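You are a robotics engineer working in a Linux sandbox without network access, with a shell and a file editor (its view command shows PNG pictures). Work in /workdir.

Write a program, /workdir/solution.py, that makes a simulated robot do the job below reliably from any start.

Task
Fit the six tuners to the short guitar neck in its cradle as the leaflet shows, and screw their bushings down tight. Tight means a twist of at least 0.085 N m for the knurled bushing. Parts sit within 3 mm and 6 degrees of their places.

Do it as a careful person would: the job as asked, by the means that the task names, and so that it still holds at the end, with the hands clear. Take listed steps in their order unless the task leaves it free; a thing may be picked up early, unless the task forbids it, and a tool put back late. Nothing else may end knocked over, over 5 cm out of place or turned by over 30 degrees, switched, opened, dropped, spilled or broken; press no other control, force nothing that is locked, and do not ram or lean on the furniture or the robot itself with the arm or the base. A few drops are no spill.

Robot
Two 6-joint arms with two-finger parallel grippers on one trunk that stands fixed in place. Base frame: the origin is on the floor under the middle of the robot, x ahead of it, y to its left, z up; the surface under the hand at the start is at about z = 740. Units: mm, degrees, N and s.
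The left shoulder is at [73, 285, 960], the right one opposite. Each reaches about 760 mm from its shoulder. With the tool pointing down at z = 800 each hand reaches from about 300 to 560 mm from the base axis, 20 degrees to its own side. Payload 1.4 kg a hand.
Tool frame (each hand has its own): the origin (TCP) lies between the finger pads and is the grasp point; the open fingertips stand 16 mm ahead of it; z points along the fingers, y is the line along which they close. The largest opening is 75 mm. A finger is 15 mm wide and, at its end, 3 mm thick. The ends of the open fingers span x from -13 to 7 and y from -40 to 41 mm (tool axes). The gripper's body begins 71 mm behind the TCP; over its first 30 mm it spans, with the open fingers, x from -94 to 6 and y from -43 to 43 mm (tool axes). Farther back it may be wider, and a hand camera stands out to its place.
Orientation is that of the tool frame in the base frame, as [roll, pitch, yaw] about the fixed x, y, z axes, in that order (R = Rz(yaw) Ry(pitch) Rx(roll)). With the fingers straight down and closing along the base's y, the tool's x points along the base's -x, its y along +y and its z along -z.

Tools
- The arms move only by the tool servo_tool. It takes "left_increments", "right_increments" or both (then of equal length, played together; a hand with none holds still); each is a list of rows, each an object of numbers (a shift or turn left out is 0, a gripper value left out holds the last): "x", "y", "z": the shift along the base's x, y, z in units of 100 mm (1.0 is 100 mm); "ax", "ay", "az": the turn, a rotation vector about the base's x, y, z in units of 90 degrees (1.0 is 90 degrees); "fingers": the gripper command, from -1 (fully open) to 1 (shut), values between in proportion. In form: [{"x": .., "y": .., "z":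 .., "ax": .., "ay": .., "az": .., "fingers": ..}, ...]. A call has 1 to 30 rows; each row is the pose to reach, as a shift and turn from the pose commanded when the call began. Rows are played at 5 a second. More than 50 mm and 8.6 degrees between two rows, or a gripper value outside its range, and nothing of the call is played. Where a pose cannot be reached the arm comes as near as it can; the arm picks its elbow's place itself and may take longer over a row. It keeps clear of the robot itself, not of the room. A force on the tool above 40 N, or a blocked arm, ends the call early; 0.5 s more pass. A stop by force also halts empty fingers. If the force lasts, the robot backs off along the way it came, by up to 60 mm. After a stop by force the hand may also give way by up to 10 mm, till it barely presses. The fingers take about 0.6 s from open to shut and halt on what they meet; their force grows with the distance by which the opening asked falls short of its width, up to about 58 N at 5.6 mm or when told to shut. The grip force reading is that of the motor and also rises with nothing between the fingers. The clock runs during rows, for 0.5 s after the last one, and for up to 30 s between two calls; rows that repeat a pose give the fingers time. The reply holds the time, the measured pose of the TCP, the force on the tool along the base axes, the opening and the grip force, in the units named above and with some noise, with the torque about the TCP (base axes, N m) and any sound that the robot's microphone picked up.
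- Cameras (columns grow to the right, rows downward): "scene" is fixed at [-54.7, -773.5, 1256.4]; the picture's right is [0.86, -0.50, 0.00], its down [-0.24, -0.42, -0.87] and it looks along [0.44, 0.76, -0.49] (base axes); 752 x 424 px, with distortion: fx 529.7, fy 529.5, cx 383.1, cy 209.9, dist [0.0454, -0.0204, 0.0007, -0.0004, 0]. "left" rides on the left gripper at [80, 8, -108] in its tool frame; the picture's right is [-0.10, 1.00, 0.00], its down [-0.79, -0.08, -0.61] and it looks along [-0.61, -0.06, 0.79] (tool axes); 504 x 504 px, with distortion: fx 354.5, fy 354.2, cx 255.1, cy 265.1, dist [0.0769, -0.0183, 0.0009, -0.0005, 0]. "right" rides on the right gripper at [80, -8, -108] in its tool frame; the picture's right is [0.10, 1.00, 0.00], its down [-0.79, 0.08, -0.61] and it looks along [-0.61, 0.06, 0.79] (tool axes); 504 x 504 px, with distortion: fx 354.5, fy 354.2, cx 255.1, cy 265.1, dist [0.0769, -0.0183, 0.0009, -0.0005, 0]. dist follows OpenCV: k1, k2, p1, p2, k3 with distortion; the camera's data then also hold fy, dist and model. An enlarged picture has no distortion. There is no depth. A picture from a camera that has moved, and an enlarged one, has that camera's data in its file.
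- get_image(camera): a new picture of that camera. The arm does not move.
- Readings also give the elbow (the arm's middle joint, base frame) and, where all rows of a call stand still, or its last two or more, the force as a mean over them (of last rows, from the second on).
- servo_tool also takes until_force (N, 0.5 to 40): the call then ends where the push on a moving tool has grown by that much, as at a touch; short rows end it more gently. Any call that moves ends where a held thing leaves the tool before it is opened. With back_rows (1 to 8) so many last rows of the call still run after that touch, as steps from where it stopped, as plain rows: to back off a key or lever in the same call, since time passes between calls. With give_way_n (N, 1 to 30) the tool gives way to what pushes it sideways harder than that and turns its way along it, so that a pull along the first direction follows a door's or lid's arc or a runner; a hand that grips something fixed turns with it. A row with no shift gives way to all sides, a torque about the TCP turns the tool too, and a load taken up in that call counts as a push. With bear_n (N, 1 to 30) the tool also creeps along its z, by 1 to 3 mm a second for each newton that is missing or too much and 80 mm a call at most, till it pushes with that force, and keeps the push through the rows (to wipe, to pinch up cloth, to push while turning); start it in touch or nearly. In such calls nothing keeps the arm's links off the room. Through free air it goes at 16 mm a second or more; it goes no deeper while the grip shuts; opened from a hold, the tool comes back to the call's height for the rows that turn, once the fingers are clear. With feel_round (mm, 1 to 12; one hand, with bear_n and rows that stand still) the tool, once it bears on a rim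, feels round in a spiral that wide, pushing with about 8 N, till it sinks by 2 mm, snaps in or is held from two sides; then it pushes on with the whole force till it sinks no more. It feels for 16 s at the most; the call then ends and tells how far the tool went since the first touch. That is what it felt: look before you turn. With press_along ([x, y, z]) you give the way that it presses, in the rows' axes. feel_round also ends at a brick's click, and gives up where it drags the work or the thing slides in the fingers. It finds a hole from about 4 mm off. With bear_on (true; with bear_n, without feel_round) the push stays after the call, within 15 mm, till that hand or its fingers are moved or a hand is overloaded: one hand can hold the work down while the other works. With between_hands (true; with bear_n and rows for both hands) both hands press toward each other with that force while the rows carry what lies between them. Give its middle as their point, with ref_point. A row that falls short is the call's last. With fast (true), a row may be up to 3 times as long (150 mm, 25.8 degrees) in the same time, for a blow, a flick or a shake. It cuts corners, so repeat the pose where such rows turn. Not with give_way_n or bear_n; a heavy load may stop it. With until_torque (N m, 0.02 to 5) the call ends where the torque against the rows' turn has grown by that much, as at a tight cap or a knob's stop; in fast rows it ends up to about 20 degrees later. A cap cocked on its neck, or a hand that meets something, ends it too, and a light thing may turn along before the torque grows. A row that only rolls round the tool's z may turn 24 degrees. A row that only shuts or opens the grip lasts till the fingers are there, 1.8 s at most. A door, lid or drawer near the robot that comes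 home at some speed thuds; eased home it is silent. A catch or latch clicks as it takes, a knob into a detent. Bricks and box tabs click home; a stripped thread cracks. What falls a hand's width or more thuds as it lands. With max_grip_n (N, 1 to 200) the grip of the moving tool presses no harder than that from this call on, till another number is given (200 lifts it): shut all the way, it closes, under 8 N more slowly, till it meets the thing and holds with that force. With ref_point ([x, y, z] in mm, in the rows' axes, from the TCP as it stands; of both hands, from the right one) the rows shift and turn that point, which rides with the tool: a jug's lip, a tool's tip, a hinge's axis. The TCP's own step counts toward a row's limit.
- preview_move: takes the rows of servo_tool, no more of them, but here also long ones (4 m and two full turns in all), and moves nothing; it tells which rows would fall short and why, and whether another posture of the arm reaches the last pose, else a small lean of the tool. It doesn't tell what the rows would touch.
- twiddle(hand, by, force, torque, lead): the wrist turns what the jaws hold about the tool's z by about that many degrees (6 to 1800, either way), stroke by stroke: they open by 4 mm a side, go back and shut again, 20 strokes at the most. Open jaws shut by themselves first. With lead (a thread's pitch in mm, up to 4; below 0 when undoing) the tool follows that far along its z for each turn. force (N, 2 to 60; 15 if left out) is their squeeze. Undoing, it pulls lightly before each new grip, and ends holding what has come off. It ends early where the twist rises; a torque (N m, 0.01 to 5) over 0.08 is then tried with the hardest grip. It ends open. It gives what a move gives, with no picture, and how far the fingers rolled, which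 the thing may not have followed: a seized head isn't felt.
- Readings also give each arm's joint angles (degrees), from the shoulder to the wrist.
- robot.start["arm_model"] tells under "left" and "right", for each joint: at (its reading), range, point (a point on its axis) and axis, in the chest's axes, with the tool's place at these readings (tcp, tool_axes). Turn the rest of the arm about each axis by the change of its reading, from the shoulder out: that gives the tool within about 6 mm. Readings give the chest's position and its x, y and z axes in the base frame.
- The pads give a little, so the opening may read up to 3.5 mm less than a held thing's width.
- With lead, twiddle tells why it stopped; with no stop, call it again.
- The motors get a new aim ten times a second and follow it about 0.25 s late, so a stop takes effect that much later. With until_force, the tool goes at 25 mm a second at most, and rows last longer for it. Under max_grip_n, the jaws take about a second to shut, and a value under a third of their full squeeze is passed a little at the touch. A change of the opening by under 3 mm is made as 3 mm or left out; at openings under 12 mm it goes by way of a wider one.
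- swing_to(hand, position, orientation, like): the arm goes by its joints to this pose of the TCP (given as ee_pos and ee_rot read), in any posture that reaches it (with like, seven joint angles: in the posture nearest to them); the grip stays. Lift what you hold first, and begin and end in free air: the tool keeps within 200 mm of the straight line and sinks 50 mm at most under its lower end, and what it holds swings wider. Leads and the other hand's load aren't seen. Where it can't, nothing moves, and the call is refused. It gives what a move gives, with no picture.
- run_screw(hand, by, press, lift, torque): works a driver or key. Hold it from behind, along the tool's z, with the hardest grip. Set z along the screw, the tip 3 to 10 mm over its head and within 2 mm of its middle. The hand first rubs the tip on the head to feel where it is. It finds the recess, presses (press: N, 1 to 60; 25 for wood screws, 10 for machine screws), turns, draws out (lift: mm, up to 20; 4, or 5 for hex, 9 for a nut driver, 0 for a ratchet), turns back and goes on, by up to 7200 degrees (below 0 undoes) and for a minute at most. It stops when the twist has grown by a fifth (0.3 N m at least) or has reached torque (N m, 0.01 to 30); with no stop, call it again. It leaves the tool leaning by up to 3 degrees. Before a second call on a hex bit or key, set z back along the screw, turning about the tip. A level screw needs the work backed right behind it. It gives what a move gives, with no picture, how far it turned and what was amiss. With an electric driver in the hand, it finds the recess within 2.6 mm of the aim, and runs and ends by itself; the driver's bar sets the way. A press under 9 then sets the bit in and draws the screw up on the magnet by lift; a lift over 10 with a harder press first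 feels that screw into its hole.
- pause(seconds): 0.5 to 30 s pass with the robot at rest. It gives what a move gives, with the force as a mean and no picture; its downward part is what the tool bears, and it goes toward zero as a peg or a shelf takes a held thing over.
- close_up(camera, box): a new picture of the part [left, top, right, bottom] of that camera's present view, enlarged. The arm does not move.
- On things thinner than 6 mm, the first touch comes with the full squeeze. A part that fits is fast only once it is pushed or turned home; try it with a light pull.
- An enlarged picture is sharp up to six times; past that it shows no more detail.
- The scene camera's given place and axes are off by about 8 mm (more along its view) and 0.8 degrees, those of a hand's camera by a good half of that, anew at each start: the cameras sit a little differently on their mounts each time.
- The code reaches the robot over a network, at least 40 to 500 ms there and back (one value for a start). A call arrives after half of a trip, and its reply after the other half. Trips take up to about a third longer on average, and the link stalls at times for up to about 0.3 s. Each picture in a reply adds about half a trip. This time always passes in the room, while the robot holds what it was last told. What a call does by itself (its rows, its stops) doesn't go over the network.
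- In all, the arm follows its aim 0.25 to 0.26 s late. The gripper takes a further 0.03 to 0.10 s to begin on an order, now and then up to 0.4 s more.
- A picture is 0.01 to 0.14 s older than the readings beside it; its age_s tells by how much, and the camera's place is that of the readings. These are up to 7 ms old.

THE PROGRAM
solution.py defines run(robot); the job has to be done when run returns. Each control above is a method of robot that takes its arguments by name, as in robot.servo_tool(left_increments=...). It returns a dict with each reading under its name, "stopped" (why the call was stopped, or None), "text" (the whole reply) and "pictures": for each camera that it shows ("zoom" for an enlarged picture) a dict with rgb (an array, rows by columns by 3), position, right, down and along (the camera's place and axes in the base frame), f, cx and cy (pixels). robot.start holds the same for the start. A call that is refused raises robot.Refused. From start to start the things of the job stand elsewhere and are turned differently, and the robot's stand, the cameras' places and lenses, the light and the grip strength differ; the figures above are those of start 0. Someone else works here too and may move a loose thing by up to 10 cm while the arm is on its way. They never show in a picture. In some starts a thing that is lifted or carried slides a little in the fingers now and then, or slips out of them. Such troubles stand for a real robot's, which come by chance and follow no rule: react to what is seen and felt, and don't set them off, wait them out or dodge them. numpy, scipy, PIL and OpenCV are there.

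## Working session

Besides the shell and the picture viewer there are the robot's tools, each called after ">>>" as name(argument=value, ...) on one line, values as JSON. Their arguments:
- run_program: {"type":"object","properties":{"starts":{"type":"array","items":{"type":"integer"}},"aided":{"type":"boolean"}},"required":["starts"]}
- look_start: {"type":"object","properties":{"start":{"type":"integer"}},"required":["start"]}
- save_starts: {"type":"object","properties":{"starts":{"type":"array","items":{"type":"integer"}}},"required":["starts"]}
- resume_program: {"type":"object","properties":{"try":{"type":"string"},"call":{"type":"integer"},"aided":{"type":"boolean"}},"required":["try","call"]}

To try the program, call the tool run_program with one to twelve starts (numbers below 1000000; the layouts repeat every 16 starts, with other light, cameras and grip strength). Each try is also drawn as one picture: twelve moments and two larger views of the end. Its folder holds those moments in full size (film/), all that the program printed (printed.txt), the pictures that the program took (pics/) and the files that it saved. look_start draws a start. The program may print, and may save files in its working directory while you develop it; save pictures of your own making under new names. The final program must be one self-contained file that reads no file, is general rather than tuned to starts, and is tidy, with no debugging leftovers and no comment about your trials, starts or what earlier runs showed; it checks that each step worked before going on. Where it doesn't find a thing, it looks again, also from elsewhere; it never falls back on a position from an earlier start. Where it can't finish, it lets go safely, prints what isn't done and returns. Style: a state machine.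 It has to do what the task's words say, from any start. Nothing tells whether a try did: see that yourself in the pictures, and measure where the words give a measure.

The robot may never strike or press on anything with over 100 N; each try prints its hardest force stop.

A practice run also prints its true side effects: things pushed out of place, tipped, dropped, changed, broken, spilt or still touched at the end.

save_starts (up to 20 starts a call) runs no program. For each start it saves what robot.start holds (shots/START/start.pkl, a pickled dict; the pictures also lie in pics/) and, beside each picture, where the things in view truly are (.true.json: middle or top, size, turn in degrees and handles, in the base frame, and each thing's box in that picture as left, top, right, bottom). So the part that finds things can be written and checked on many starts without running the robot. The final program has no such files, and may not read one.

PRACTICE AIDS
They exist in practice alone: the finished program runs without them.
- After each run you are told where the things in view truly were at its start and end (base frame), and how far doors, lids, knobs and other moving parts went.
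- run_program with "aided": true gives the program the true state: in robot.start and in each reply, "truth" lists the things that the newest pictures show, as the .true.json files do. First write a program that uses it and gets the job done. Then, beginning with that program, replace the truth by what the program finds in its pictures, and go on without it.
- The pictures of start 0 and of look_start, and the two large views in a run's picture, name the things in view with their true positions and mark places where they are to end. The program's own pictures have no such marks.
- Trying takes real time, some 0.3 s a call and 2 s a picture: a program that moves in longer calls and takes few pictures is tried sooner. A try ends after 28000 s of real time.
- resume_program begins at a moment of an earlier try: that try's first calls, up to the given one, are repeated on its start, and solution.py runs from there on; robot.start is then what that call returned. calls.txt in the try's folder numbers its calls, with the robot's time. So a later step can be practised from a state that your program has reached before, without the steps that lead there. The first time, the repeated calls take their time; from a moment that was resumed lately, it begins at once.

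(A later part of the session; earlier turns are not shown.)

```bash
cd /workdir; cat src/6_finding.py src/7_scene.py
```

```text
# ---------------------------------------------------------------- finding things

CELL = 4
CHART = np.stack(np.meshgrid(np.arange(100, 900, CELL), np.arange(-700, 700, CELL), indexing="ij"), -1)


def warmth(view):
    """How much warmer than grey each pixel is, with the camera's own colour cast taken out."""
    tint = [np.log((rgb[..., 0] + 8.0) / (rgb[..., 2] + 8.0)) for rgb in (view.rgb, view.arm.lens["rgb"])]
    return tint[0] - np.percentile(tint[1], 40)


def blue(view):
    return warmth(view) < -0.22


def wooden(view):
    return warmth(view) > 0.25


def rosewood(view):
    red, green, blue_ = np.moveaxis(np.log(cv2.blur(view.rgb, (3, 3)) + 8.0), -1, 0)
    return red + blue_ - 2 * green > 0.1


def pale(view):
    return (view.image[..., 2] > 1.1 * np.median(view.image[..., 2][view.open()])) & (warmth(view) < 0.35)


def chart(views, z, feature):
    """A level plane from above: 1 where the views show the feature, -1 where they don't, 0 where unseen."""
    total, count = np.zeros((2, *CHART.shape[:2]), np.float32)
    for view in views:
        pixels = view.project(np.dstack([CHART, np.full(CHART.shape[:2], z)])).astype(np.float32)
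        layers = np.dstack([np.ones(view.rgb.shape[:2]), feature(view)]) * view.open()[..., None]
        seen, found = np.moveaxis(cv2.remap(np.float32(layers), pixels, None, cv2.INTER_LINEAR), -1, 0)
        total, count = total + 2 * found - seen, count + seen
    return total / np.maximum(count, 1)


def match(views, z, patches):
    """The level pose at which patches, given as (feature, weight, low corner, high corner), suit the views best."""
    reach = int(max(length(box(low, high)).max() for _, _, low, high in patches) / CELL) + 1
    charts = {feature: chart(views, z, feature) for feature, *_ in patches}
    best = (-np.inf, None)
    for yaw in range(0, 360, 3):
        score = 0
        for feature, plane in charts.items():
            kernel = np.zeros((2 * reach + 1, 2 * reach + 1), np.float32)
            for _, weight, low, high in [patch for patch in patches if patch[0] is feature]:
                corners = box(low, high)[[0, 1, 3, 2]] @ about(Z, yaw)[:2, :2].T / CELL + reach
                cv2.fillConvexPoly(kernel, np.int32(16 * corners[:, ::-1]), weight, shift=4)
            score = score + cv2.filter2D(plane, -1, kernel, borderType=cv2.BORDER_CONSTANT)
        if score.max() > best[0]:
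            best = score.max(), pose([*CHART.reshape(-1, 2)[score.argmax()], z], about(Z, yaw))
    return best[1]


CRADLE_PATCHES = [(blue, -1, (-56, -76), (56, 76)), (blue, 2, (-41, -62), (41, 62)),
                  (wooden, -0.2, (-40, -125), (40, -75)), (wooden, 0.5, (-40, 70), (40, 125))]


def find_cradle(view, spread):
    rough = match([view], BLOCK_TOP - 4, CRADLE_PATCHES)
    rough = search(CRADLE, spin(raised(rough, 4), range(-6, 7, 2)), [view], grid(12, 1.5), 1.5)[0]
    return fit(CRADLE, rough, [view], spread, (6, 4, 3, 2, 1.5, 1, 1, 0.5, 0.5))


NECK_PATCHES = [(rosewood, -0.5, (-45, 0), (45, 530)), (rosewood, 1, (-22, 84), (22, 512)),
                (wooden, -1, (-50, -92), (50, 60)), (wooden, 1, (-36, -76), (36, 70))]
BOARD_PATCHES = [(wooden, -1, (-145, -80), (145, 80)), (wooden, 1, (-125, -60), (125, 60))]
LEAFLET_PATCHES = [(pale, -1, (-30, -240), (20, 240)), (pale, 1, (0, -210), (30, 210))]
LEVEL = (10, 10, 0.2, 0.05, 0.05, 3)


def find_large(shape, patches, z, views):
    """Finds the neck, the board or the leaflet."""
    rough = search(shape, spin(match(views, z, patches), np.arange(-2, 2.1, 0.5)), views, grid(10, 2), 2.5)[0]
    return fit(shape, rough, views, LEVEL, (6, 4, 4, 3, 3, 2))


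def spots(view, least):
    """Pixels at which something small differs from all that lies round it, the palest first."""
    scale = view.scale(view.at_height(view.centre, TABLE))
    image = cv2.resize(view.image, None, fx=1 / scale, fy=1 / scale, interpolation=cv2.INTER_AREA)
    free = cv2.resize(np.float32(view.open(1.5)), image.shape[1::-1])
    rows, columns = free.shape
    padded = np.pad(image, ((21, 21), (21, 21), (0, 0)), constant_values=99)
    ring = [padded[i:i + rows, j:j + columns] for i, j in np.int32(lathe((20, 0), sides=32)[:, :2] + 21.5)]
    novelty = np.partition([length(image - other) for other in ring], 1, axis=0)[1]
    strength = cv2.GaussianBlur(np.minimum(novelty, 3) * free, (0, 0), 4)
    peaks = np.argwhere((strength > least) & (strength == cv2.dilate(strength, np.ones((13, 13)))))
    peaks = sorted(peaks, key=lambda peak: -(strength * image[..., 2])[tuple(peak)])
    return [(peak[::-1] + 0.5) * scale - 0.5 for peak in peaks]


TILTS = np.array([about(about(Z, yaw) @ X, lean) for lean in (11, 22) for yaw in range(0, 360, 30)])


def anchored(kind, points, rotations):
    return pose(points, rotations) @ pose(-kind.anchor)


def resting(kind, rotations, level):
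    """Heights of the anchor, where the part lies on a level with the given rotations."""
    return level + ((kind.anchor - kind.shape.corners) @ rotations[:, 2].T).max(0)


def best_fit(shape, poses, view, reach, spread=(4, 4, 4, 5, 5, 5), tries=3):
    """The best fit that starts from one of the poses, shifted across the view."""
    starts = search(shape, poses, [view], grid(reach, 1, view.camera[:3, :2].T), 0.9)[:tries]
    return max([fit(shape, T, [view], spread, (2, 1.5, 1, 0.7, 0.5)) for T in starts], key=lambda found: found.support)


def identify(kind, view, pixel, level):
    """The pose in which a part of this kind best explains the spot at a pixel."""
    fits = []
    for rotations in kind.rests:
        points = np.array([view.at_height(pixel, z) for z in resting(kind, rotations, level)])
        fits.append(best_fit(kind.shape, anchored(kind, points, rotations), view, 7))
        T = fits[0].pose
        if len(fits) == 1 and 0.3 < fits[0].support < kind.proof + 0.1:
            fits.append(best_fit(kind.shape, anchored(kind, apply(T, kind.anchor), TILTS @ T[:3, :3]), view, 4))
        if fits[-1].support > kind.proof + 0.1:
            break
    return max(fits, key=lambda found: found.support)


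def sight_cradle(arm, cradle, first):
    """What a new picture of the block tells for calibration."""
    if first:
        view = arm.look()
        found = find_cradle(view, (15, 15, 15, 6, 6, 6))
    else:
        view = arm.look(cradle.position, 190)
        rough = search(CRADLE, [cradle.pose], [view], grid(21, 1.5), 1.5)[0]
        found = fit(CRADLE, rough, [view], (10, 10, 10, 4, 4, 4), (4, 3, 2, 1, 1, 0.5, 0.5))
    return [sighting(view, found, True)] if found.support > 0.4 else []


def sight_fingers(arm):
    view = arm.look(arm.tool()[:3, 3], max(arm.width + 40, 70))
    view.screens, shape = [], gripper(arm.width)
    rough = search(shape, [view.tool], [view], grid(9, 0.75, view.camera[:3, :2].T), 0.75)[0]
    found = fit(shape, rough, [view], (6, 6, 6, 1, 1, 1), (3, 2, 1, 1, 0.5, 0.5))
    return [sighting(view, found, False)] if found.support > 0.3 else []
# ---------------------------------------------------------------- what is where

ON_TABLE = (3, 3, 0.3, 0.05, 0.05, 0.3)


def flat_on(T, z):
    return pose([*T[:2, 3], z], about(Z, bearing(T[:3, 0])))


class Part(Thing):
    """A tuner or a bushing; place is its index in PLACES once it is fitted."""

    def __init__(self, kind, T):
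        super().__init__(kind.shape, T)
        self.kind, self.place, self.tight, self.mishaps = kind, None, False, 0

    @property
    def anchor(self):
        return apply(self.pose, self.kind.anchor)

    @property
    def middle(self):
        return apply(self.pose, (self.shape.corners.min(0) + self.shape.corners.max(0)) / 2)


class Scene:
    """What the cameras have shown so far."""

    def __init__(self):
        self.trunk, self.bounds = Thing(TRUNK, np.eye(4)), Thing(UNSEEN, np.eye(4))
        self.cradle = self.neck = self.board = self.leaflet = None
        self.parts, self.dismissed = [], []
        self.seen = np.zeros(CHART.shape[:2], bool)

    def things(self, *but):
        known = [self.trunk, self.cradle, self.neck, self.board, self.leaflet, *self.parts]
        return [thing for thing in known if thing is not None and thing not in but]

    def forget(self, thing):
        self.parts = [part for part in self.parts if part is not thing]
        if thing is self.neck:
            self.neck = None

    def relief(self, *but):
        return Relief([self.bounds, *self.things(self.trunk, *but)])

    def loose(self, kind=None):
        return [part for part in self.parts if part.place is None and kind in (None, part.kind)]

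    def fitted(self, kind):
        return {part.place: part for part in self.parts if part.place is not None and part.kind is kind}

    def missing(self, kind):
        return len(PLACES) - len(self.loose(kind)) - len(self.fitted(kind))

    def pocket(self, place):
        """The pose of a tuner in its pocket."""
        return self.cradle.pose @ pose(PLACES[place] - POCKET_DEPTH * Z, about(Z, bearing(PLACES[place] * X)))

    def neck_error(self):
        """The shift and turn by which the neck lies off its seat."""
        return gap(NECK_SEAT, inv(self.cradle.pose) @ self.neck.pose)

    def onto(self, view, *subjects):
        """The view of the subjects, past everything else."""
        return view.past(self.things(self.board, *subjects))

    def level(self, view, pixel):
        """The height of what a part lies on that shows at a pixel."""
        levels = np.arange(BLOCK_TOP + 40, TABLE - 0.1, -0.2)
        points = view.at_height(np.tile(pixel, (len(levels), 1)), levels[:, None] + 7)
        ground = Relief(self.things(self.trunk, self.leaflet, *self.parts)).under(points[:, None] + grid(4, 4)).min(1)
        return levels[np.argmax(ground >= levels - 0.1)]

    def track(self, thing, view, spread, reach=0, least=0.35):
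        """Follows a thing to where the view shows it; tells whether it does."""
        view = self.onto(view, thing)
        found = (best_fit(thing.shape, [thing.pose], view, reach, spread) if reach
                 else fit(thing.shape, thing.pose, [view], spread, (4, 3, 2, 1, 0.7, 0.5)))
        if found.support > least:
            thing.pose = found.pose
        return found.support > least

    def in_sight(self, thing, view):
        """How many of a thing's edge samples lie in plain view."""
        return len(self.onto(view, thing).edges(thing.shape, thing.pose)[0])

    def examine(self, arm, point, level):
        """Enlarges a spot, and notes the part that it turns out to be."""
        view = self.onto(arm.look(point, 100))
        for kind in (BUSHINGS, TUNERS):
            found = identify(kind, view, view.project(point), level)
            if found.support > kind.proof:
                part = Part(kind, found.pose)
                self.parts = [other for other in self.parts if length(other.anchor - part.anchor) > 11] + [part]
                return
        self.dismissed.append(point)

    def take_stock(self, arm, keen=False):
        """Brings the loose parts up to date with what the arm's camera shows; if keen, also on cradle and neck."""
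        view = arm.look()
        for part in self.loose():
            if self.onto(view, part).shows(part.middle + grid(14, 7), 0).mean() > 0.9 or self.in_sight(part, view) > 100:
                if not self.track(part, view, (4, 4, 2, 0.3, 0.3, 2), 13, part.kind.proof - 0.15):
                    self.forget(part)
        for pixel in spots(self.onto(view, self.cradle, self.neck) if keen else self.onto(view), 1.3 if keen else 1.5):
            level = self.level(view, pixel)
            point = view.at_height(pixel, level + 7)
            doubts = sum(length(point - other) < 9 for other in self.dismissed)
            if self.within(point) and doubts < 2 and view.past(self.parts).shows(point[None], 2)[0]:
                self.examine(arm, point, level)
        shown = chart([view.past(self.things(self.board, *self.parts))], TABLE + 7, lambda _: np.ones(view.size)) > 0.9
        near = length(CHART - view.eye[:2]) < 1.1 * (view.eye[2] - TABLE)
        self.seen |= near & (cv2.erode(np.uint8(shown), disc(2)) > 0)
        return view

    def within(self, points):
        local = (points[..., :2] - self.cradle.position[:2]) @ self.cradle.pose[:2, :2]
        return ((local > WORK_AREA[0]) & (local < WORK_AREA[1])).all(-1)

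    def unseen(self, focus):
        """The middle of the patch that is most worth looking at near a focus, or None if all is seen."""
        ground = (self.relief().under(CHART, 10) < TABLE + 20) & (CHART[..., 0] > 150)
        share = cv2.GaussianBlur(np.float32(ground & self.within(CHART) & ~self.seen), (0, 0), 40 / CELL)
        worth = np.where((share > 0.2) & ground & ~self.seen, share * np.exp(-length(CHART - focus[:2]) / 130), 0)
        if worth.max() > 0:
            point = CHART.reshape(-1, 2)[worth.argmax()]
            self.seen |= length(CHART - point) < 40
            return np.r_[point, TABLE]

    def sight(self, part, arm):
        """Measures a loose part from close by; tells whether it is there."""
        view = self.onto(arm.look(part.middle, 1.2 * np.ptp(part.shape.corners, axis=0).max() + 30), part)
        pixel = view.project(part.anchor)
        fits = [best_fit(part.shape, [part.pose], view, 5)]
        if fits[0].support < part.kind.proof + 0.1:
            fits.append(identify(part.kind, view, pixel, self.level(view, pixel)))
        found = max(fits, key=lambda found: found.support)
        if found.support > part.kind.proof - 0.1:
            part.pose = found.pose
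        return found.support > part.kind.proof - 0.1

    # ---- the large things

    def find_large_things(self, views):
        views = [view.past([self.trunk, self.cradle]) for view in views]
        if self.neck is None:
            fits = [find_large(NECK, NECK_PATCHES, z, views) for z in (TABLE + HEAD_THICKNESS, BLOCK_TOP + NECK_SEAT[2, 3])]
            found = max(fits, key=lambda found: found.support)
            found = max(found, fit(NECK, found.pose, views, (9, 9, 9, 2, 5, 2), (9, 6, 4, 3, 2)), key=lambda found: found.support)
            self.neck = Thing(NECK, found.pose) if found.support > 0.45 else None
        if self.board is None:
            found = find_large(BOARD, BOARD_PATCHES, TABLE + BOARD_THICKNESS, views)
            T = max(spin(found.pose, (0, 180)), key=lambda T: support(PEGS, T, views, grid(2, 0.5), 0.7).max())
            self.board = Thing(BOARD, T) if found.support > 0.45 else None
        if self.leaflet is None:
            found = find_large(LEAFLET, LEAFLET_PATCHES, TABLE, views)
            if found.support > 0.4:
                self.leaflet, self.bounds = Thing(LEAFLET, found.pose), Thing(NEIGHBOURS, self.cradle.pose)

    def track_large_things(self, view):
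        """Follows the board and the loose neck; tells whether they are still there, and forgets them if not."""
        if self.board and self.in_sight(self.board, view) > 40 and not self.track(self.board, view, ON_TABLE, least=0.3):
            self.board = None
            return False
        if not self.neck_over_block() and self.in_sight(self.neck, view) > 40 and not self.track(self.neck, view, ON_TABLE):
            self.neck = None
        return self.neck is not None

    def track_neck(self, view):
        """Follows the neck while it is carried, and may have turned in the fingers."""
        if self.track(self.neck, view, (4, 4, 4, 1.5, 3, 1.5), least=0.6):
            return True
        middle = pose([0, NECK_MIDDLE, 0])
        tips = pose(rotation=turn(grid((8, 10), (2, 5), (X, Y))))
        view = self.onto(view, self.neck)
        rough = search(NECK, self.neck.pose @ middle @ tips @ inv(middle), [view], grid(16, 2), 2)[:3]
        found = max([fit(NECK, T, [view], (6, 6, 6, 2, 4, 2), (5, 4, 3, 2, 1, 0.7, 0.5)) for T in rough],
                    key=lambda found: found.support)
        if found.support > 0.45:
            self.neck.pose = found.pose
        return found.support > 0.45

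    def local(self, thing, view):
        """The move that takes the cradle or the neck from where it is noted to where this view shows it."""
        found = fit(thing.shape, thing.pose, [self.onto(view, thing)], (3, 3, 1, 0.3, 0.3, 0.5), (3, 2, 1, 0.7, 0.5))
        if found.support < 0.35:
            raise Trouble("the cradle or the neck is not where it was")
        return found.pose @ inv(thing.pose)

    def neck_over_block(self):
        return self.neck is not None and length(self.neck_error()[:2]) < 70

    def neck_is_seated(self):
        """Whether the neck lies level, at the height at which it rests on the tuners and in the saddle."""
        _, _, height, pitch, roll, _ = np.abs(self.neck_error())
        return height < 2 and pitch < 0.6 and roll < 1.8

    def track_cradle(self, view):
        """Follows the cradle, or the neck where that lies on it; tells whether the view shows it."""
        if self.neck.position[2] > BLOCK_TOP:
            if not self.track_neck(view):
                return False
            T = self.neck.pose @ inv(NECK_SEAT) if self.neck_is_seated() else self.cradle.pose
        else:
            found = find_cradle(self.onto(view, self.cradle), LEVEL[:2] + (1, 0.3, 0.3, 3))
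            if found.support < 0.4:
                return False
            T = found.pose
        if (strides(gap(self.cradle.pose, T)) > (2.5, 1)).any():
            self.cradle.pose = flat_on(T, BLOCK_TOP)
        return True

    # ---- fitted parts

    def goals(self, kind, place):
        """The poses at which a held part is let go into its place."""
        if kind is TUNERS:
            return raised(self.pocket(place), 4)[None]
        return spin(self.neck.pose @ pose(PLACES[place] + 7 * Z), range(0, 360, 15))

    def post_top(self, place, view):
        tuner = self.fitted(TUNERS)[place]
        move = self.local(self.neck, view)
        T = move @ self.neck.pose @ pose(PLACES[place] - (NECK_SEAT[2, 3] + POCKET_DEPTH) * Z)
        found = fit(POST, T, [self.onto(view, tuner)], (0.5, 0.5, 0.05, 0.01, 0.01, 0.01), (1, 0.7, 0.5, 0.4))
        return apply(found.pose if found.support > 0.4 else T, POST_TOP * Z)

    def check_tuner(self, part, view):
        """Tells whether a tuner sits in its pocket; if not, it counts as loose or as lost."""
        move = self.local(self.neck if self.neck_over_block() else self.cradle, view)
        pocket = self.pocket(part.place)
        part.pose = move @ pocket
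        seen = self.track(part, view, (2, 2, 1, 3, 3, 3), 3, 0.4)
        error = gap(move @ pocket, part.pose)
        part.pose = inv(move) @ part.pose
        if seen and length(error[:3]) < 1.8 and length(error[3:]) < 6.5:
            return True
        part.place = None
        if not seen:
            self.forget(part)
        return False

    def check_bushing(self, part, view):
        """How high a bushing's head stands over the headstock; None if it isn't on its post, and then it counts as lost."""
        move = self.local(self.neck, view)
        down = move @ self.neck.pose @ pose(PLACES[part.place] - STEM * Z)
        view = self.onto(view, part, self.fitted(TUNERS).get(part.place))
        rough = search(BUSHING, [down], [view], grid((1, 1, 8), 0.5, (X, Y, Z)) + 7 * Z)[0]
        found = fit(BUSHING, rough, [view], (0.5, 0.5, 2, 1, 1, 1), (1, 0.7, 0.5, 0.4))
        if found.support < 0.55:
            self.forget(part)
            return None
        part.pose = found.pose
        return found.pose[2, 3] - down[2, 3]
```

```bash
cd /workdir; cat src/8_planning.py; cat dev/harness.py dev/go.py dev/ed.py dev/show.py
```

```text
# ---------------------------------------------------------------- choosing grasps

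HOVER, LAST_LOOK = 55, 18
RELAY = 7

Choice = namedtuple("Choice", "cost thing arm grip tool")


def backed(tools, distance):
    """Tool poses drawn back the way they come: upward and off the trunk, as nearly as the flats of the fingers allow."""
    closing, way = tools[..., :3, 1], Z + np.multiply.outer(np.clip((215 - tools[..., 0, 3]) / 50, 0, 0.9), X)
    return shifted(tools, distance * unit(way - closing * (closing * way).sum(-1, keepdims=True)))


def reachable(arm, tools):
    """Whether the fingers point down well enough and the joints stay within their ranges."""
    good = (tools[..., 2, 2] < -0.45) & (np.abs(tools[..., 2, 1]) < 0.6)
    if good.any():
        q = inverse(arm.side, tools[good])
        good[good] = ((q > JOINT_LOW) & (q < JOINT_HIGH)).all(-1)
    return good


def reach_cost(arm, tools):
    """What it costs to bring the joints to each tool pose; infinite where they can't get there."""
    margin = np.minimum(arm.margin(tools), arm.margin(raised(tools, HOVER)))
    elbow = arm.joints(tools)[:, 2]
    return np.where(margin > 1, np.maximum(8 - margin, 0) / 4 + np.maximum(55 - elbow, 0) / 10, np.inf)


def room_cost(arm, tools, grip_, relief, thinning=1):
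    """What it costs to have the hand this close to other things; infinite where it would touch them."""
    body = hand_skin(grip_.width + 1, grip_.opening)[::thinning]
    least, ample = [arm.room(relief, tools, body, margin) for margin in (2, 5)]
    for height in (20, HOVER):
        least = np.minimum(least, arm.room(relief, backed(tools, height), body[::3], 2))
    return np.where(least > 1.5, np.clip(3 - ample, 0, 6) / 2, np.inf)


def effort(arm, tools, grip_, relief):
    """The cost of each tool pose, from a rough outline of the hand."""
    cost, good = np.full(tools.shape[:-2], np.inf), reachable(arm, tools)
    if good.any():
        cost[good] = reach_cost(arm, tools[good]) + room_cost(arm, tools[good], grip_, relief, 11)
    return cost


def cheapest(arm, tools, costs, grip_, relief, watched=None, bound=np.inf):
    """The cost and index of the best of many tool poses, over which the camera sees a watched point.

    The cost is infinite if none of them costs less than the bound."""
    shape, tools, costs = costs.shape, tools.reshape(-1, 4, 4), costs.ravel()
    order = np.argsort(costs)[:(costs < bound).sum()]
    order, best = order[reachable(arm, tools[order])], (np.inf, 0)
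    for batch in np.split(order, range(150, len(order), 150)):
        batch = batch[costs[batch] < bound]
        if len(batch) == 0:
            break
        total = costs[batch] + reach_cost(arm, tools[batch]) + arm.journey(tools[batch]) / 4
        if watched is not None:
            for height, surcharge in ((HOVER, np.inf), (LAST_LOOK, 2)):
                total[relief.hides(watched, arm.eyes(backed(tools[batch], height)), 5)] += surcharge
        hopeful = total + room_cost(arm, tools[batch], grip_, relief, 11) < bound
        if hopeful.any():
            total = total[hopeful] + room_cost(arm, tools[batch[hopeful]], grip_, relief)
            if total.min() < bound:
                bound, best = total.min(), (total.min(), batch[hopeful][total.argmin()])
    return best[0], np.unravel_index(best[1], shape)


def clearings(scene, arms, count=5):
    """Free places on the table, spread out, at which a part can be laid down."""
    relief = scene.relief()
    room = cv2.distanceTransform(np.uint8(relief.widened(0) < TABLE + 1), cv2.DIST_L2, 5)
    points = apply(scene.cradle.pose, grid((400, 400), 10) + (TABLE - BLOCK_TOP) * Z)
    room = room[tuple(relief.cells(points).T)]
    distance = np.min([np.abs(length((points - ARM_BASE[arm.side])[:, :2]) - 400) for arm in arms], 0)
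    merit = np.minimum(room, 110) - np.maximum(distance - 60, 0) / 2
    merit[(room < 45) | (points[:, 0] < max(scene.cradle.position[0] - 120, 260))] = -np.inf
    chosen = []
    while len(chosen) < count and merit.max() > -np.inf:
        chosen.append(points[merit.argmax()])
        merit[length(points - chosen[-1]) < 110] = -np.inf
    return np.reshape(chosen, (-1, 3))


class Route:
    """The cheapest ways to get a part to one of its goals, laying it down and taking it anew where need be."""

    def __init__(self, kind, goals, scene, arms, relays):
        self.kind, self.goals, self.scene = kind, goals, scene
        self.options = [(arm, grip_) for arm in arms for grip_ in kind.grips]
        relief = scene.relief()
        direct = [self.fitting(arm, grip_, relief) for arm, grip_ in self.options]
        self.onward, self.stages, self.values = direct, np.zeros((0, 4, 4)), np.zeros(0)
        if relays:
            self.add_stages(clearings(scene, arms), direct, relief)

    def fitting(self, arm, grip_, relief):
        costs = np.full(len(grip_.tools), np.inf)
        tools = grip_.tools[grip_.fitting]
        if len(tools):
            lean = angle(tools[:, :3, 2], -Z)
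            costs[grip_.fitting] = 1.5 * effort(arm, self.goals[:, None] @ tools, grip_, relief).min(0) + lean / 15
        return costs

    def add_stages(self, places, direct, relief):
        rest, tip, surcharge = np.transpose(self.kind.laydowns)
        rotations = (about(Z, np.arange(0, 360, 30)) @ about(Y, rest + tip)[:, None]).reshape(-1, 3, 3)
        points = places[:, None] * [1, 1, 0] + np.outer(resting(self.kind, rotations, TABLE), Z)
        points = points + rotations @ (self.kind.anchor - self.kind.shape.corners.mean(0)) * [1, 1, 0]
        stages = anchored(self.kind, points, rotations).reshape(len(places), len(rest), -1, 4, 4)
        costs = [effort(arm, stages[..., None, :, :] @ grip_.tools, grip_, relief) for arm, grip_ in self.options]
        settled = [np.flatnonzero((rest == way) & (tip == 0))[0] for way in rest]
        for _ in range(3):
            values = np.min([(cost + grip_.costs + onward).min(-1)
                             for cost, (_, grip_), onward in zip(costs, self.options, self.onward)], 0)
            values = values[:, settled] + surcharge[:, None] + RELAY
            self.onward = [np.minimum(ending, (cost + values[..., None]).min((0, 1, 2), initial=np.inf))
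                           for cost, ending in zip(costs, direct)]
        self.stages, self.values = stages.reshape(-1, 4, 4), values.ravel()

    def pick(self, part, like=None, bound=np.inf):
        """The best way to take a part, keeping to an earlier choice as far as that is still good."""
        turns, surcharge = self.kind.likenesses
        relief, choices = self.scene.relief(part), []
        sunk = np.clip(-relief.room(part.pose[None], part.shape.corners)[0], 0, 3)
        poses = anchored(self.kind, part.anchor + sunk * Z, part.pose[:3, :3] @ turns)
        for (arm, grip_), onward in zip(self.options, self.onward):
            tools = poses[:, None] @ grip_.tools
            costs = surcharge[:, None] + grip_.costs + onward + 2 * part.mishaps
            if like is not None:
                likeness = (tools[..., :3, :3] * like.tool[:3, :3]).sum((-1, -2))
                costs = costs + 3 * ((likeness < 2.96) | (arm is not like.arm) | (grip_ is not like.grip))
            cost, index = cheapest(arm, tools, costs, grip_, relief, part.anchor, bound)
            choices.append(Choice(cost, part, arm, grip_, raised(tools[index], -sunk)))
            bound = min(bound, cost)
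        return min(choices, key=lambda choice: choice.cost)

    def easiest(self, parts):
        choice = self.pick(parts[0])
        for part in parts[1:]:
            choice = min(choice, self.pick(part, bound=choice.cost), key=lambda choice: choice.cost)
        return choice

    def destination(self, hold):
        """Where to take the held part: the index of a goal or None, and its pose there."""
        grasp = inv(hold.offset)
        fits = hold.grip.fitting.any() and angle(grasp[:3, 2], -Z) < 32
        poses = np.vstack([self.goals, self.stages])
        costs = np.r_[np.full(len(self.goals), 0 if fits else np.inf), self.values]
        cost, (index,) = cheapest(hold.arm, poses @ grasp, costs, hold.grip, self.scene.relief(hold.thing))
        if cost == np.inf:
            raise Trouble(f"the {self.kind.name} can't be brought on as it lies in the fingers")
        return (index if index < len(self.goals) else None), poses[index]


def neck_choice(arm, scene, goal):
    """The best way to take the neck for laying it down at a goal."""
    costs = NECK_GRIP.costs + effort(arm, goal @ NECK_GRIP.tools, NECK_GRIP, scene.relief(scene.neck))
    tools = scene.neck.pose @ NECK_GRIP.tools
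    cost, index = cheapest(arm, tools, costs, NECK_GRIP, scene.relief(scene.neck))
    return Choice(cost, scene.neck, arm, NECK_GRIP, tools[index])


def strokes(arms, foot, relief):
    """The arm and the tool poses, in clockwise order, for the longest screwing stroke about a point."""
    best = (-np.inf, None, None)
    for arm in arms:
        yaws = bearing(foot - ARM_BASE[arm.side]) + np.arange(130, -131, -5)
        for lean in (0, 5, 10, 15, 20, 25):
            corner = pose(rotation=hand(0, lean)) @ pose([-lean / 6, 0, -TIP])
            tools = pose(foot, about(Z, yaws)) @ corner
            usable = (arm.margin(tools) > 4) & (arm.joints(tools)[:, 2] > 42)
            usable &= arm.room(relief, tools, hand_skin(14, 25), 2) > 0.5
            runs = np.split(np.arange(len(yaws)), np.flatnonzero(np.diff(usable)) + 1)
            run = max(runs, key=lambda run: usable[run].sum())
            merit = 5 * usable[run].sum() - 2 * lean - 3 * np.maximum(60 - arm.joints(tools[run])[:, 2], 0).max()
            if usable[run].sum() > 12 and merit > best[0]:
                best = merit, arm, tools[run]
    if best[1] is None:
        raise Trouble("neither arm can turn a bushing at its post")
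    return best[1:]
"""runs the built program with logging; STOP=callable(job,state) ends early; resumes from pickles"""
from dv import *
import traceback,io,glob,builtins
LOG=None; VIEWS=[]; SPY=None
def log(*a):
    LOG.write(' '.join(str(x) for x in a)+'\n'); LOG.flush()
def short(t): return '%s%s y%d t%d'%(t['name'].split()[-1][:4],[int(c) for c in t['centre']],t.get('yaw',0),t.get('tilt',0))
def near(p,n=1):
    T=[t for t in SPY.truth if 'centre' in t and any(k in t['name'] for k in('sealed','knurled','guitar neck'))]
    return ' '.join(short(t) for t in sorted(T,key=lambda t:length(np.subtract(t['centre'],p)))[:n])
def P(T): return '%s t%.1f b%.0f'%(T[:3,3].round(1),tilt(T),bearing(T[:3,0]))
def wrap(cls,name,after=None,before=None):
    f=getattr(cls,name)
    def g(*a,**k):
        b=before(*a,**k) if before else None
        r=f(*a,**k)
        if after: after(r,b,*a,**k)
        return r
    setattr(cls,name,g)
NAMES={id(getattr(F,n)):n for n in 'TUNER BUSHING CRADLE NECK BOARD POST LEAFLET'.split()}
class Pick(pickle.Pickler):
    def persistent_id(s,o):
        if isinstance(o,Spy): return 'robot'
        return GLOBALS.get(id(o))
class Unpick(pickle.Unpickler):
    def persistent_load(s,k): return SPY if k=='robot' else eval(k,vars(F))
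GLOBALS={id(eval(k,vars(F))):k for k in [n for n,v in vars(F).items() if isinstance(v,(Shape,Kind,Grip))]+['%s.grips[%d]'%(k,i) for k in('TUNERS','BUSHINGS') for i in range(len(getattr(F,k).grips))]}
def install():
    F.print=lambda *a:(log('PRINT',*a),builtins.print(*a))
    import dv; dv.print=log
    def looked(v,b,arm,point=None,size=None):
        v.n=len(VIEWS); v.rec=dict(pack(v),call=SPY.n,truth=[t for t in SPY.truth if 'centre' in t],point=point,size=size,fits=[]); v.rec.pop('png'); v.rec['pic']=SPY.npic; VIEWS.append(v.rec)
        cv2.imwrite('v%04d.jpg'%v.n,v.rgb[...,::-1],[cv2.IMWRITE_JPEG_QUALITY,95])
    wrap(Arm,'look',looked)
    def fitted(r,b,shape,T,views,*a,**k):
        for v in views: v.rec['fits'].append((NAMES.get(id(shape)),r.pose,r.support,[(GLOBALS.get(id(t.shape)),t.pose.copy()) for t in v.screens[1:]]))
    wrap(F,'fit',fitted)
    last=lambda:'v%d '%(len(VIEWS)-1)+' '.join('%s%.2f'%(k[0],max(f[2] for f in VIEWS[-1]['fits'] if f[0]==k)) for k in dict.fromkeys(f[0] for f in VIEWS[-1]['fits']) if k)
    wrap(Scene,'examine',lambda r,b,s,arm,p,lv:log('  examine',p.round(),last(),'->',(s.parts[-1].kind.name+' '+P(s.parts[-1].pose)+' | '+near(s.parts[-1].middle)) if len(s.dismissed)==b else 'nothing'),lambda s,*a:len(s.dismissed))
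    wrap(Scene,'take_stock',lambda r,b,s,arm,*a:log('  stock v%d'%r.n,arm.side,'parts',len(s.parts),'dropped',[p.middle.round() for p in b if p not in s.parts]),lambda s,*a:list(s.parts))
    wrap(Scene,'sight',lambda r,b,s,p,arm:log('  sight',r,last(),P(p.pose),'moved',gap(b,p.pose)[:3].round(1),'|',near(p.middle)),lambda s,p,arm:p.pose)
    wrap(Scene,'track',lambda r,b,s,t,v,*a,**k:(not r or v.rec['size']) and log('  track',NAMES[id(t.shape)],r,last(),P(t.pose),'moved',gap(b,t.pose).round(1)),lambda s,t,*a,**k:t.pose)
    wrap(Scene,'local',lambda r,b,s,t,v:log('    local',last(),gap(t.pose,r@t.pose).round(1)))
    wrap(Scene,'check_tuner',lambda r,b,s,p,v:log('  check_tuner',r,gap(s.pocket(b),p.pose).round(1),'|',near(p.middle)),lambda s,p,v:p.place)
    wrap(Scene,'check_bushing',lambda r,b,s,p,v:log('  check_bushing',r if r is None else round(r,2),last(),P(p.pose),'|',near(p.middle)))
    wrap(Scene,'find_large_things',lambda r,b,s,v:log('  large',[t and P(t.pose) for t in(s.neck,s.board,s.leaflet)]))
    wrap(Job,'study_hold',lambda r,b,j,v,*a:log('  hold',last(),'w%.1f'%j.hold.arm.width,'offset',j.hold.offset[:3,3].round(1),'change',gap(b,j.hold.offset).round(1),'at',P(j.hold.thing.pose),'|',near(j.hold.thing.middle)),lambda j,*a:j.hold.offset)
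    wrap(Job,'sink',lambda r,b,j,m,d,u:log('  sink',d,r,'lag',gap(raised(m,-d)@inv(j.hold.offset),j.hold.arm.tool())[:3].round(1),'F',j.hold.arm.force,'before %.1f'%u),lambda j,*a:j.hold.arm.force[2])
    wrap(Job,'take',lambda r,b,j,c,*a:log('  took w%.1f'%c.arm.width,SPY.stamp()),lambda j,c,*a:log('  take cost %.1f'%c.cost,c.arm.side,'w',c.grip.width,P(c.tool),'q',c.arm.joints(c.tool).round()))
    wrap(Route,'destination',lambda r,b,s,h:log('  destination',r[0],P(r[1]),'q',h.arm.joints(r[1]@inv(h.offset)).round()))
    wrap(Arm,'grip',lambda r,b,a,o,**k:VERBOSE and log('    grip',o,'w%.1f'%a.width,'err',gap(a.goal,a.tool())[:3].round(1),'F',a.force))
    wrap(Arm,'follow',lambda r,b,a,p,*x,**k:k.get('free',True) or log('    turn',r,'q6 %.0f lag %.2f'%(a.q[5],(a.aim-a.q)[5]),'err',gap(a.goal,a.tool())[:3].round(1),'F',a.force,'M',a.torque))
    for nm in('line','creep'): wrap(Arm,nm,lambda r,b,a,T,*x,nm=nm,**k:VERBOSE>1 and log('      ',nm,r,'by',gap(b,T)[:3].round(1),'err',gap(T,a.tool()).round(1),'F',a.force),lambda a,*x,**k:a.tool())
    wrap(F,'strokes',lambda r,b,*a:log('  strokes',r[0].side,len(r[1])*5,'lean %.0f'%(180-tilt(r[1][0])),'q3min %.0f'%r[0].joints(r[1])[:,2].min()))
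VERBOSE=0
def main(robot,stop=None,resume=None,hook=None):
    global LOG,SPY
    LOG=open('log.txt','w'); SPY=Spy(robot); install(); state=State.CALIBRATE
    if resume:
        job,name=Unpick(open(resume,'rb')).load(); state=State[name]; SPY.n=int(resume.split('_')[-1][:-4])
    else: job=Job(SPY)
    os.makedirs('states',exist_ok=True)
    class Stop(Exception): pass
    for st in State:
        def before(j,*a,st=st):
            if st is not State.DECIDE:
                log('==',st.name,SPY.stamp()); Pick(open('states/%s_%d.pkl'%(st.name,SPY.n),'wb')).dump((j,st.name))
                if stop and stop(j,st): raise Stop
        wrap(Job,st.value,None,before)
    if hook: state=hook(job,state) or state
    try: job.run(state)
    except Stop: pass
    except Exception: log(traceback.format_exc()); builtins.print(traceback.format_exc()[-700:])
    log('END',SPY.stamp()); builtins.print(SPY.stamp()); pickle.dump(VIEWS,open('views.pkl','wb'))
"""python3 dev/go.py STOPS [resume.pkl] : builds and writes the harness stub"""
import sys,glob
sys.path.insert(0,'/workdir/dev'); import build
build.build()
stops=sys.argv[1]; res=None
if len(sys.argv)>2 and sys.argv[2]!='-':
    res=glob.glob('/workdir/runs/%s/states/*_%s.pkl'%tuple(sys.argv[2].split(':')))[0]; print(res)
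extra=sys.argv[3] if len(sys.argv)>3 else ''
cond='s.name in %r'%stops.split(',') if not stops.startswith('=') else stops[1:]
open('/workdir/solution.py','w').write("import sys\nsys.path.insert(0,'/workdir/dev')\nfrom harness import *\n%s\ndef run(robot): main(robot,stop=lambda j,s:%s,resume=%r,hook=globals().get('hook'))\n"%(extra,cond,res))
def edit(p,*pairs):
    p='/workdir/src/'+p+'.py'; s=open(p).read()
    for a,b in pairs:
        assert s.count(a)==1,(p,a,s.count(a))
        s=s.replace(a,b)
    open(p,'w').write(s)
def span(p,a,b,new):
    p='/workdir/src/'+p+'.py'; s=open(p).read(); assert s.count(a)==1,(a,s.count(a)); i=s.index(a); j=s.index(b,i) if b else len(s); open(p,'w').write(s[:i]+new+s[j:])
"""python3 dev/show.py run n[,n..] [KINDS] : views with best fits -> tmp/a.png"""
from dv import *
def load(run,n,V={}):
    if run not in V: V[run]=pickle.load(open('/workdir/runs/%s/views.pkl'%run,'rb'))
    d=V[run][n]; a=FakeArm(d); a.lens=dict(rgb=cv2.imread('/workdir/runs/%s/pics/000_%s.png'%(run,a.side))[...,::-1]) if os.path.exists('/workdir/runs/%s/pics/000_%s.png'%(run,a.side)) else None
    v=View(dict(d,rgb=cv2.imread('/workdir/runs/%s/v%04d.jpg'%(run,n))[...,::-1]),a); v.d=d; return v
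def screens(v,f): return v.past([Thing(getattr(F,n),T) for n,T in f[3] if n and hasattr(F,n)])
if __name__=='__main__':
    ims=[]; mode=sys.argv[3] if len(sys.argv)>3 else 'both'
    for n in map(int,sys.argv[2].split(',')):
        v=load(sys.argv[1],n); raw=overlay(v,[]); im=raw.copy()
        if mode!='raw':
            fs=v.d['fits']; print(n,[(f[0],round(f[2],2),f[1][:3,3].round(1),round(tilt(f[1]))) for f in fs][-6:])
            for k in dict.fromkeys(f[0] for f in fs):
                f=max([f for f in fs if f[0]==k],key=lambda f:f[2])
                if k:
                    idx,px,_,col=screens(v,f).edges(getattr(F,k),f[1])
                    for p,c in zip(px,col): cv2.circle(im,tuple((p*16).astype(int)),14,(0,0,255) if c.any() else (0,255,0),-1,cv2.LINE_AA,4)
        cv2.putText(im,str(n),(5,18),0,.6,(0,255,255),2)
        ims+=[raw,im] if mode=='both' else [im]
    ims=[cv2.resize(i,(504,504)) for i in ims]; c=min(len(ims),4 if len(ims)>6 else 3 if len(ims)!=4 else 2)
    ims+=[ims[0]*0]*(-len(ims)%c); out=np.vstack([np.hstack(ims[i:i+c]) for i in range(0,len(ims),c)])
    if c>2: out=cv2.resize(out,None,fx=1280/out.shape[1],fy=1280/out.shape[1],interpolation=cv2.INTER_AREA)
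    cv2.imwrite('/workdir/tmp/a.png',out)
```

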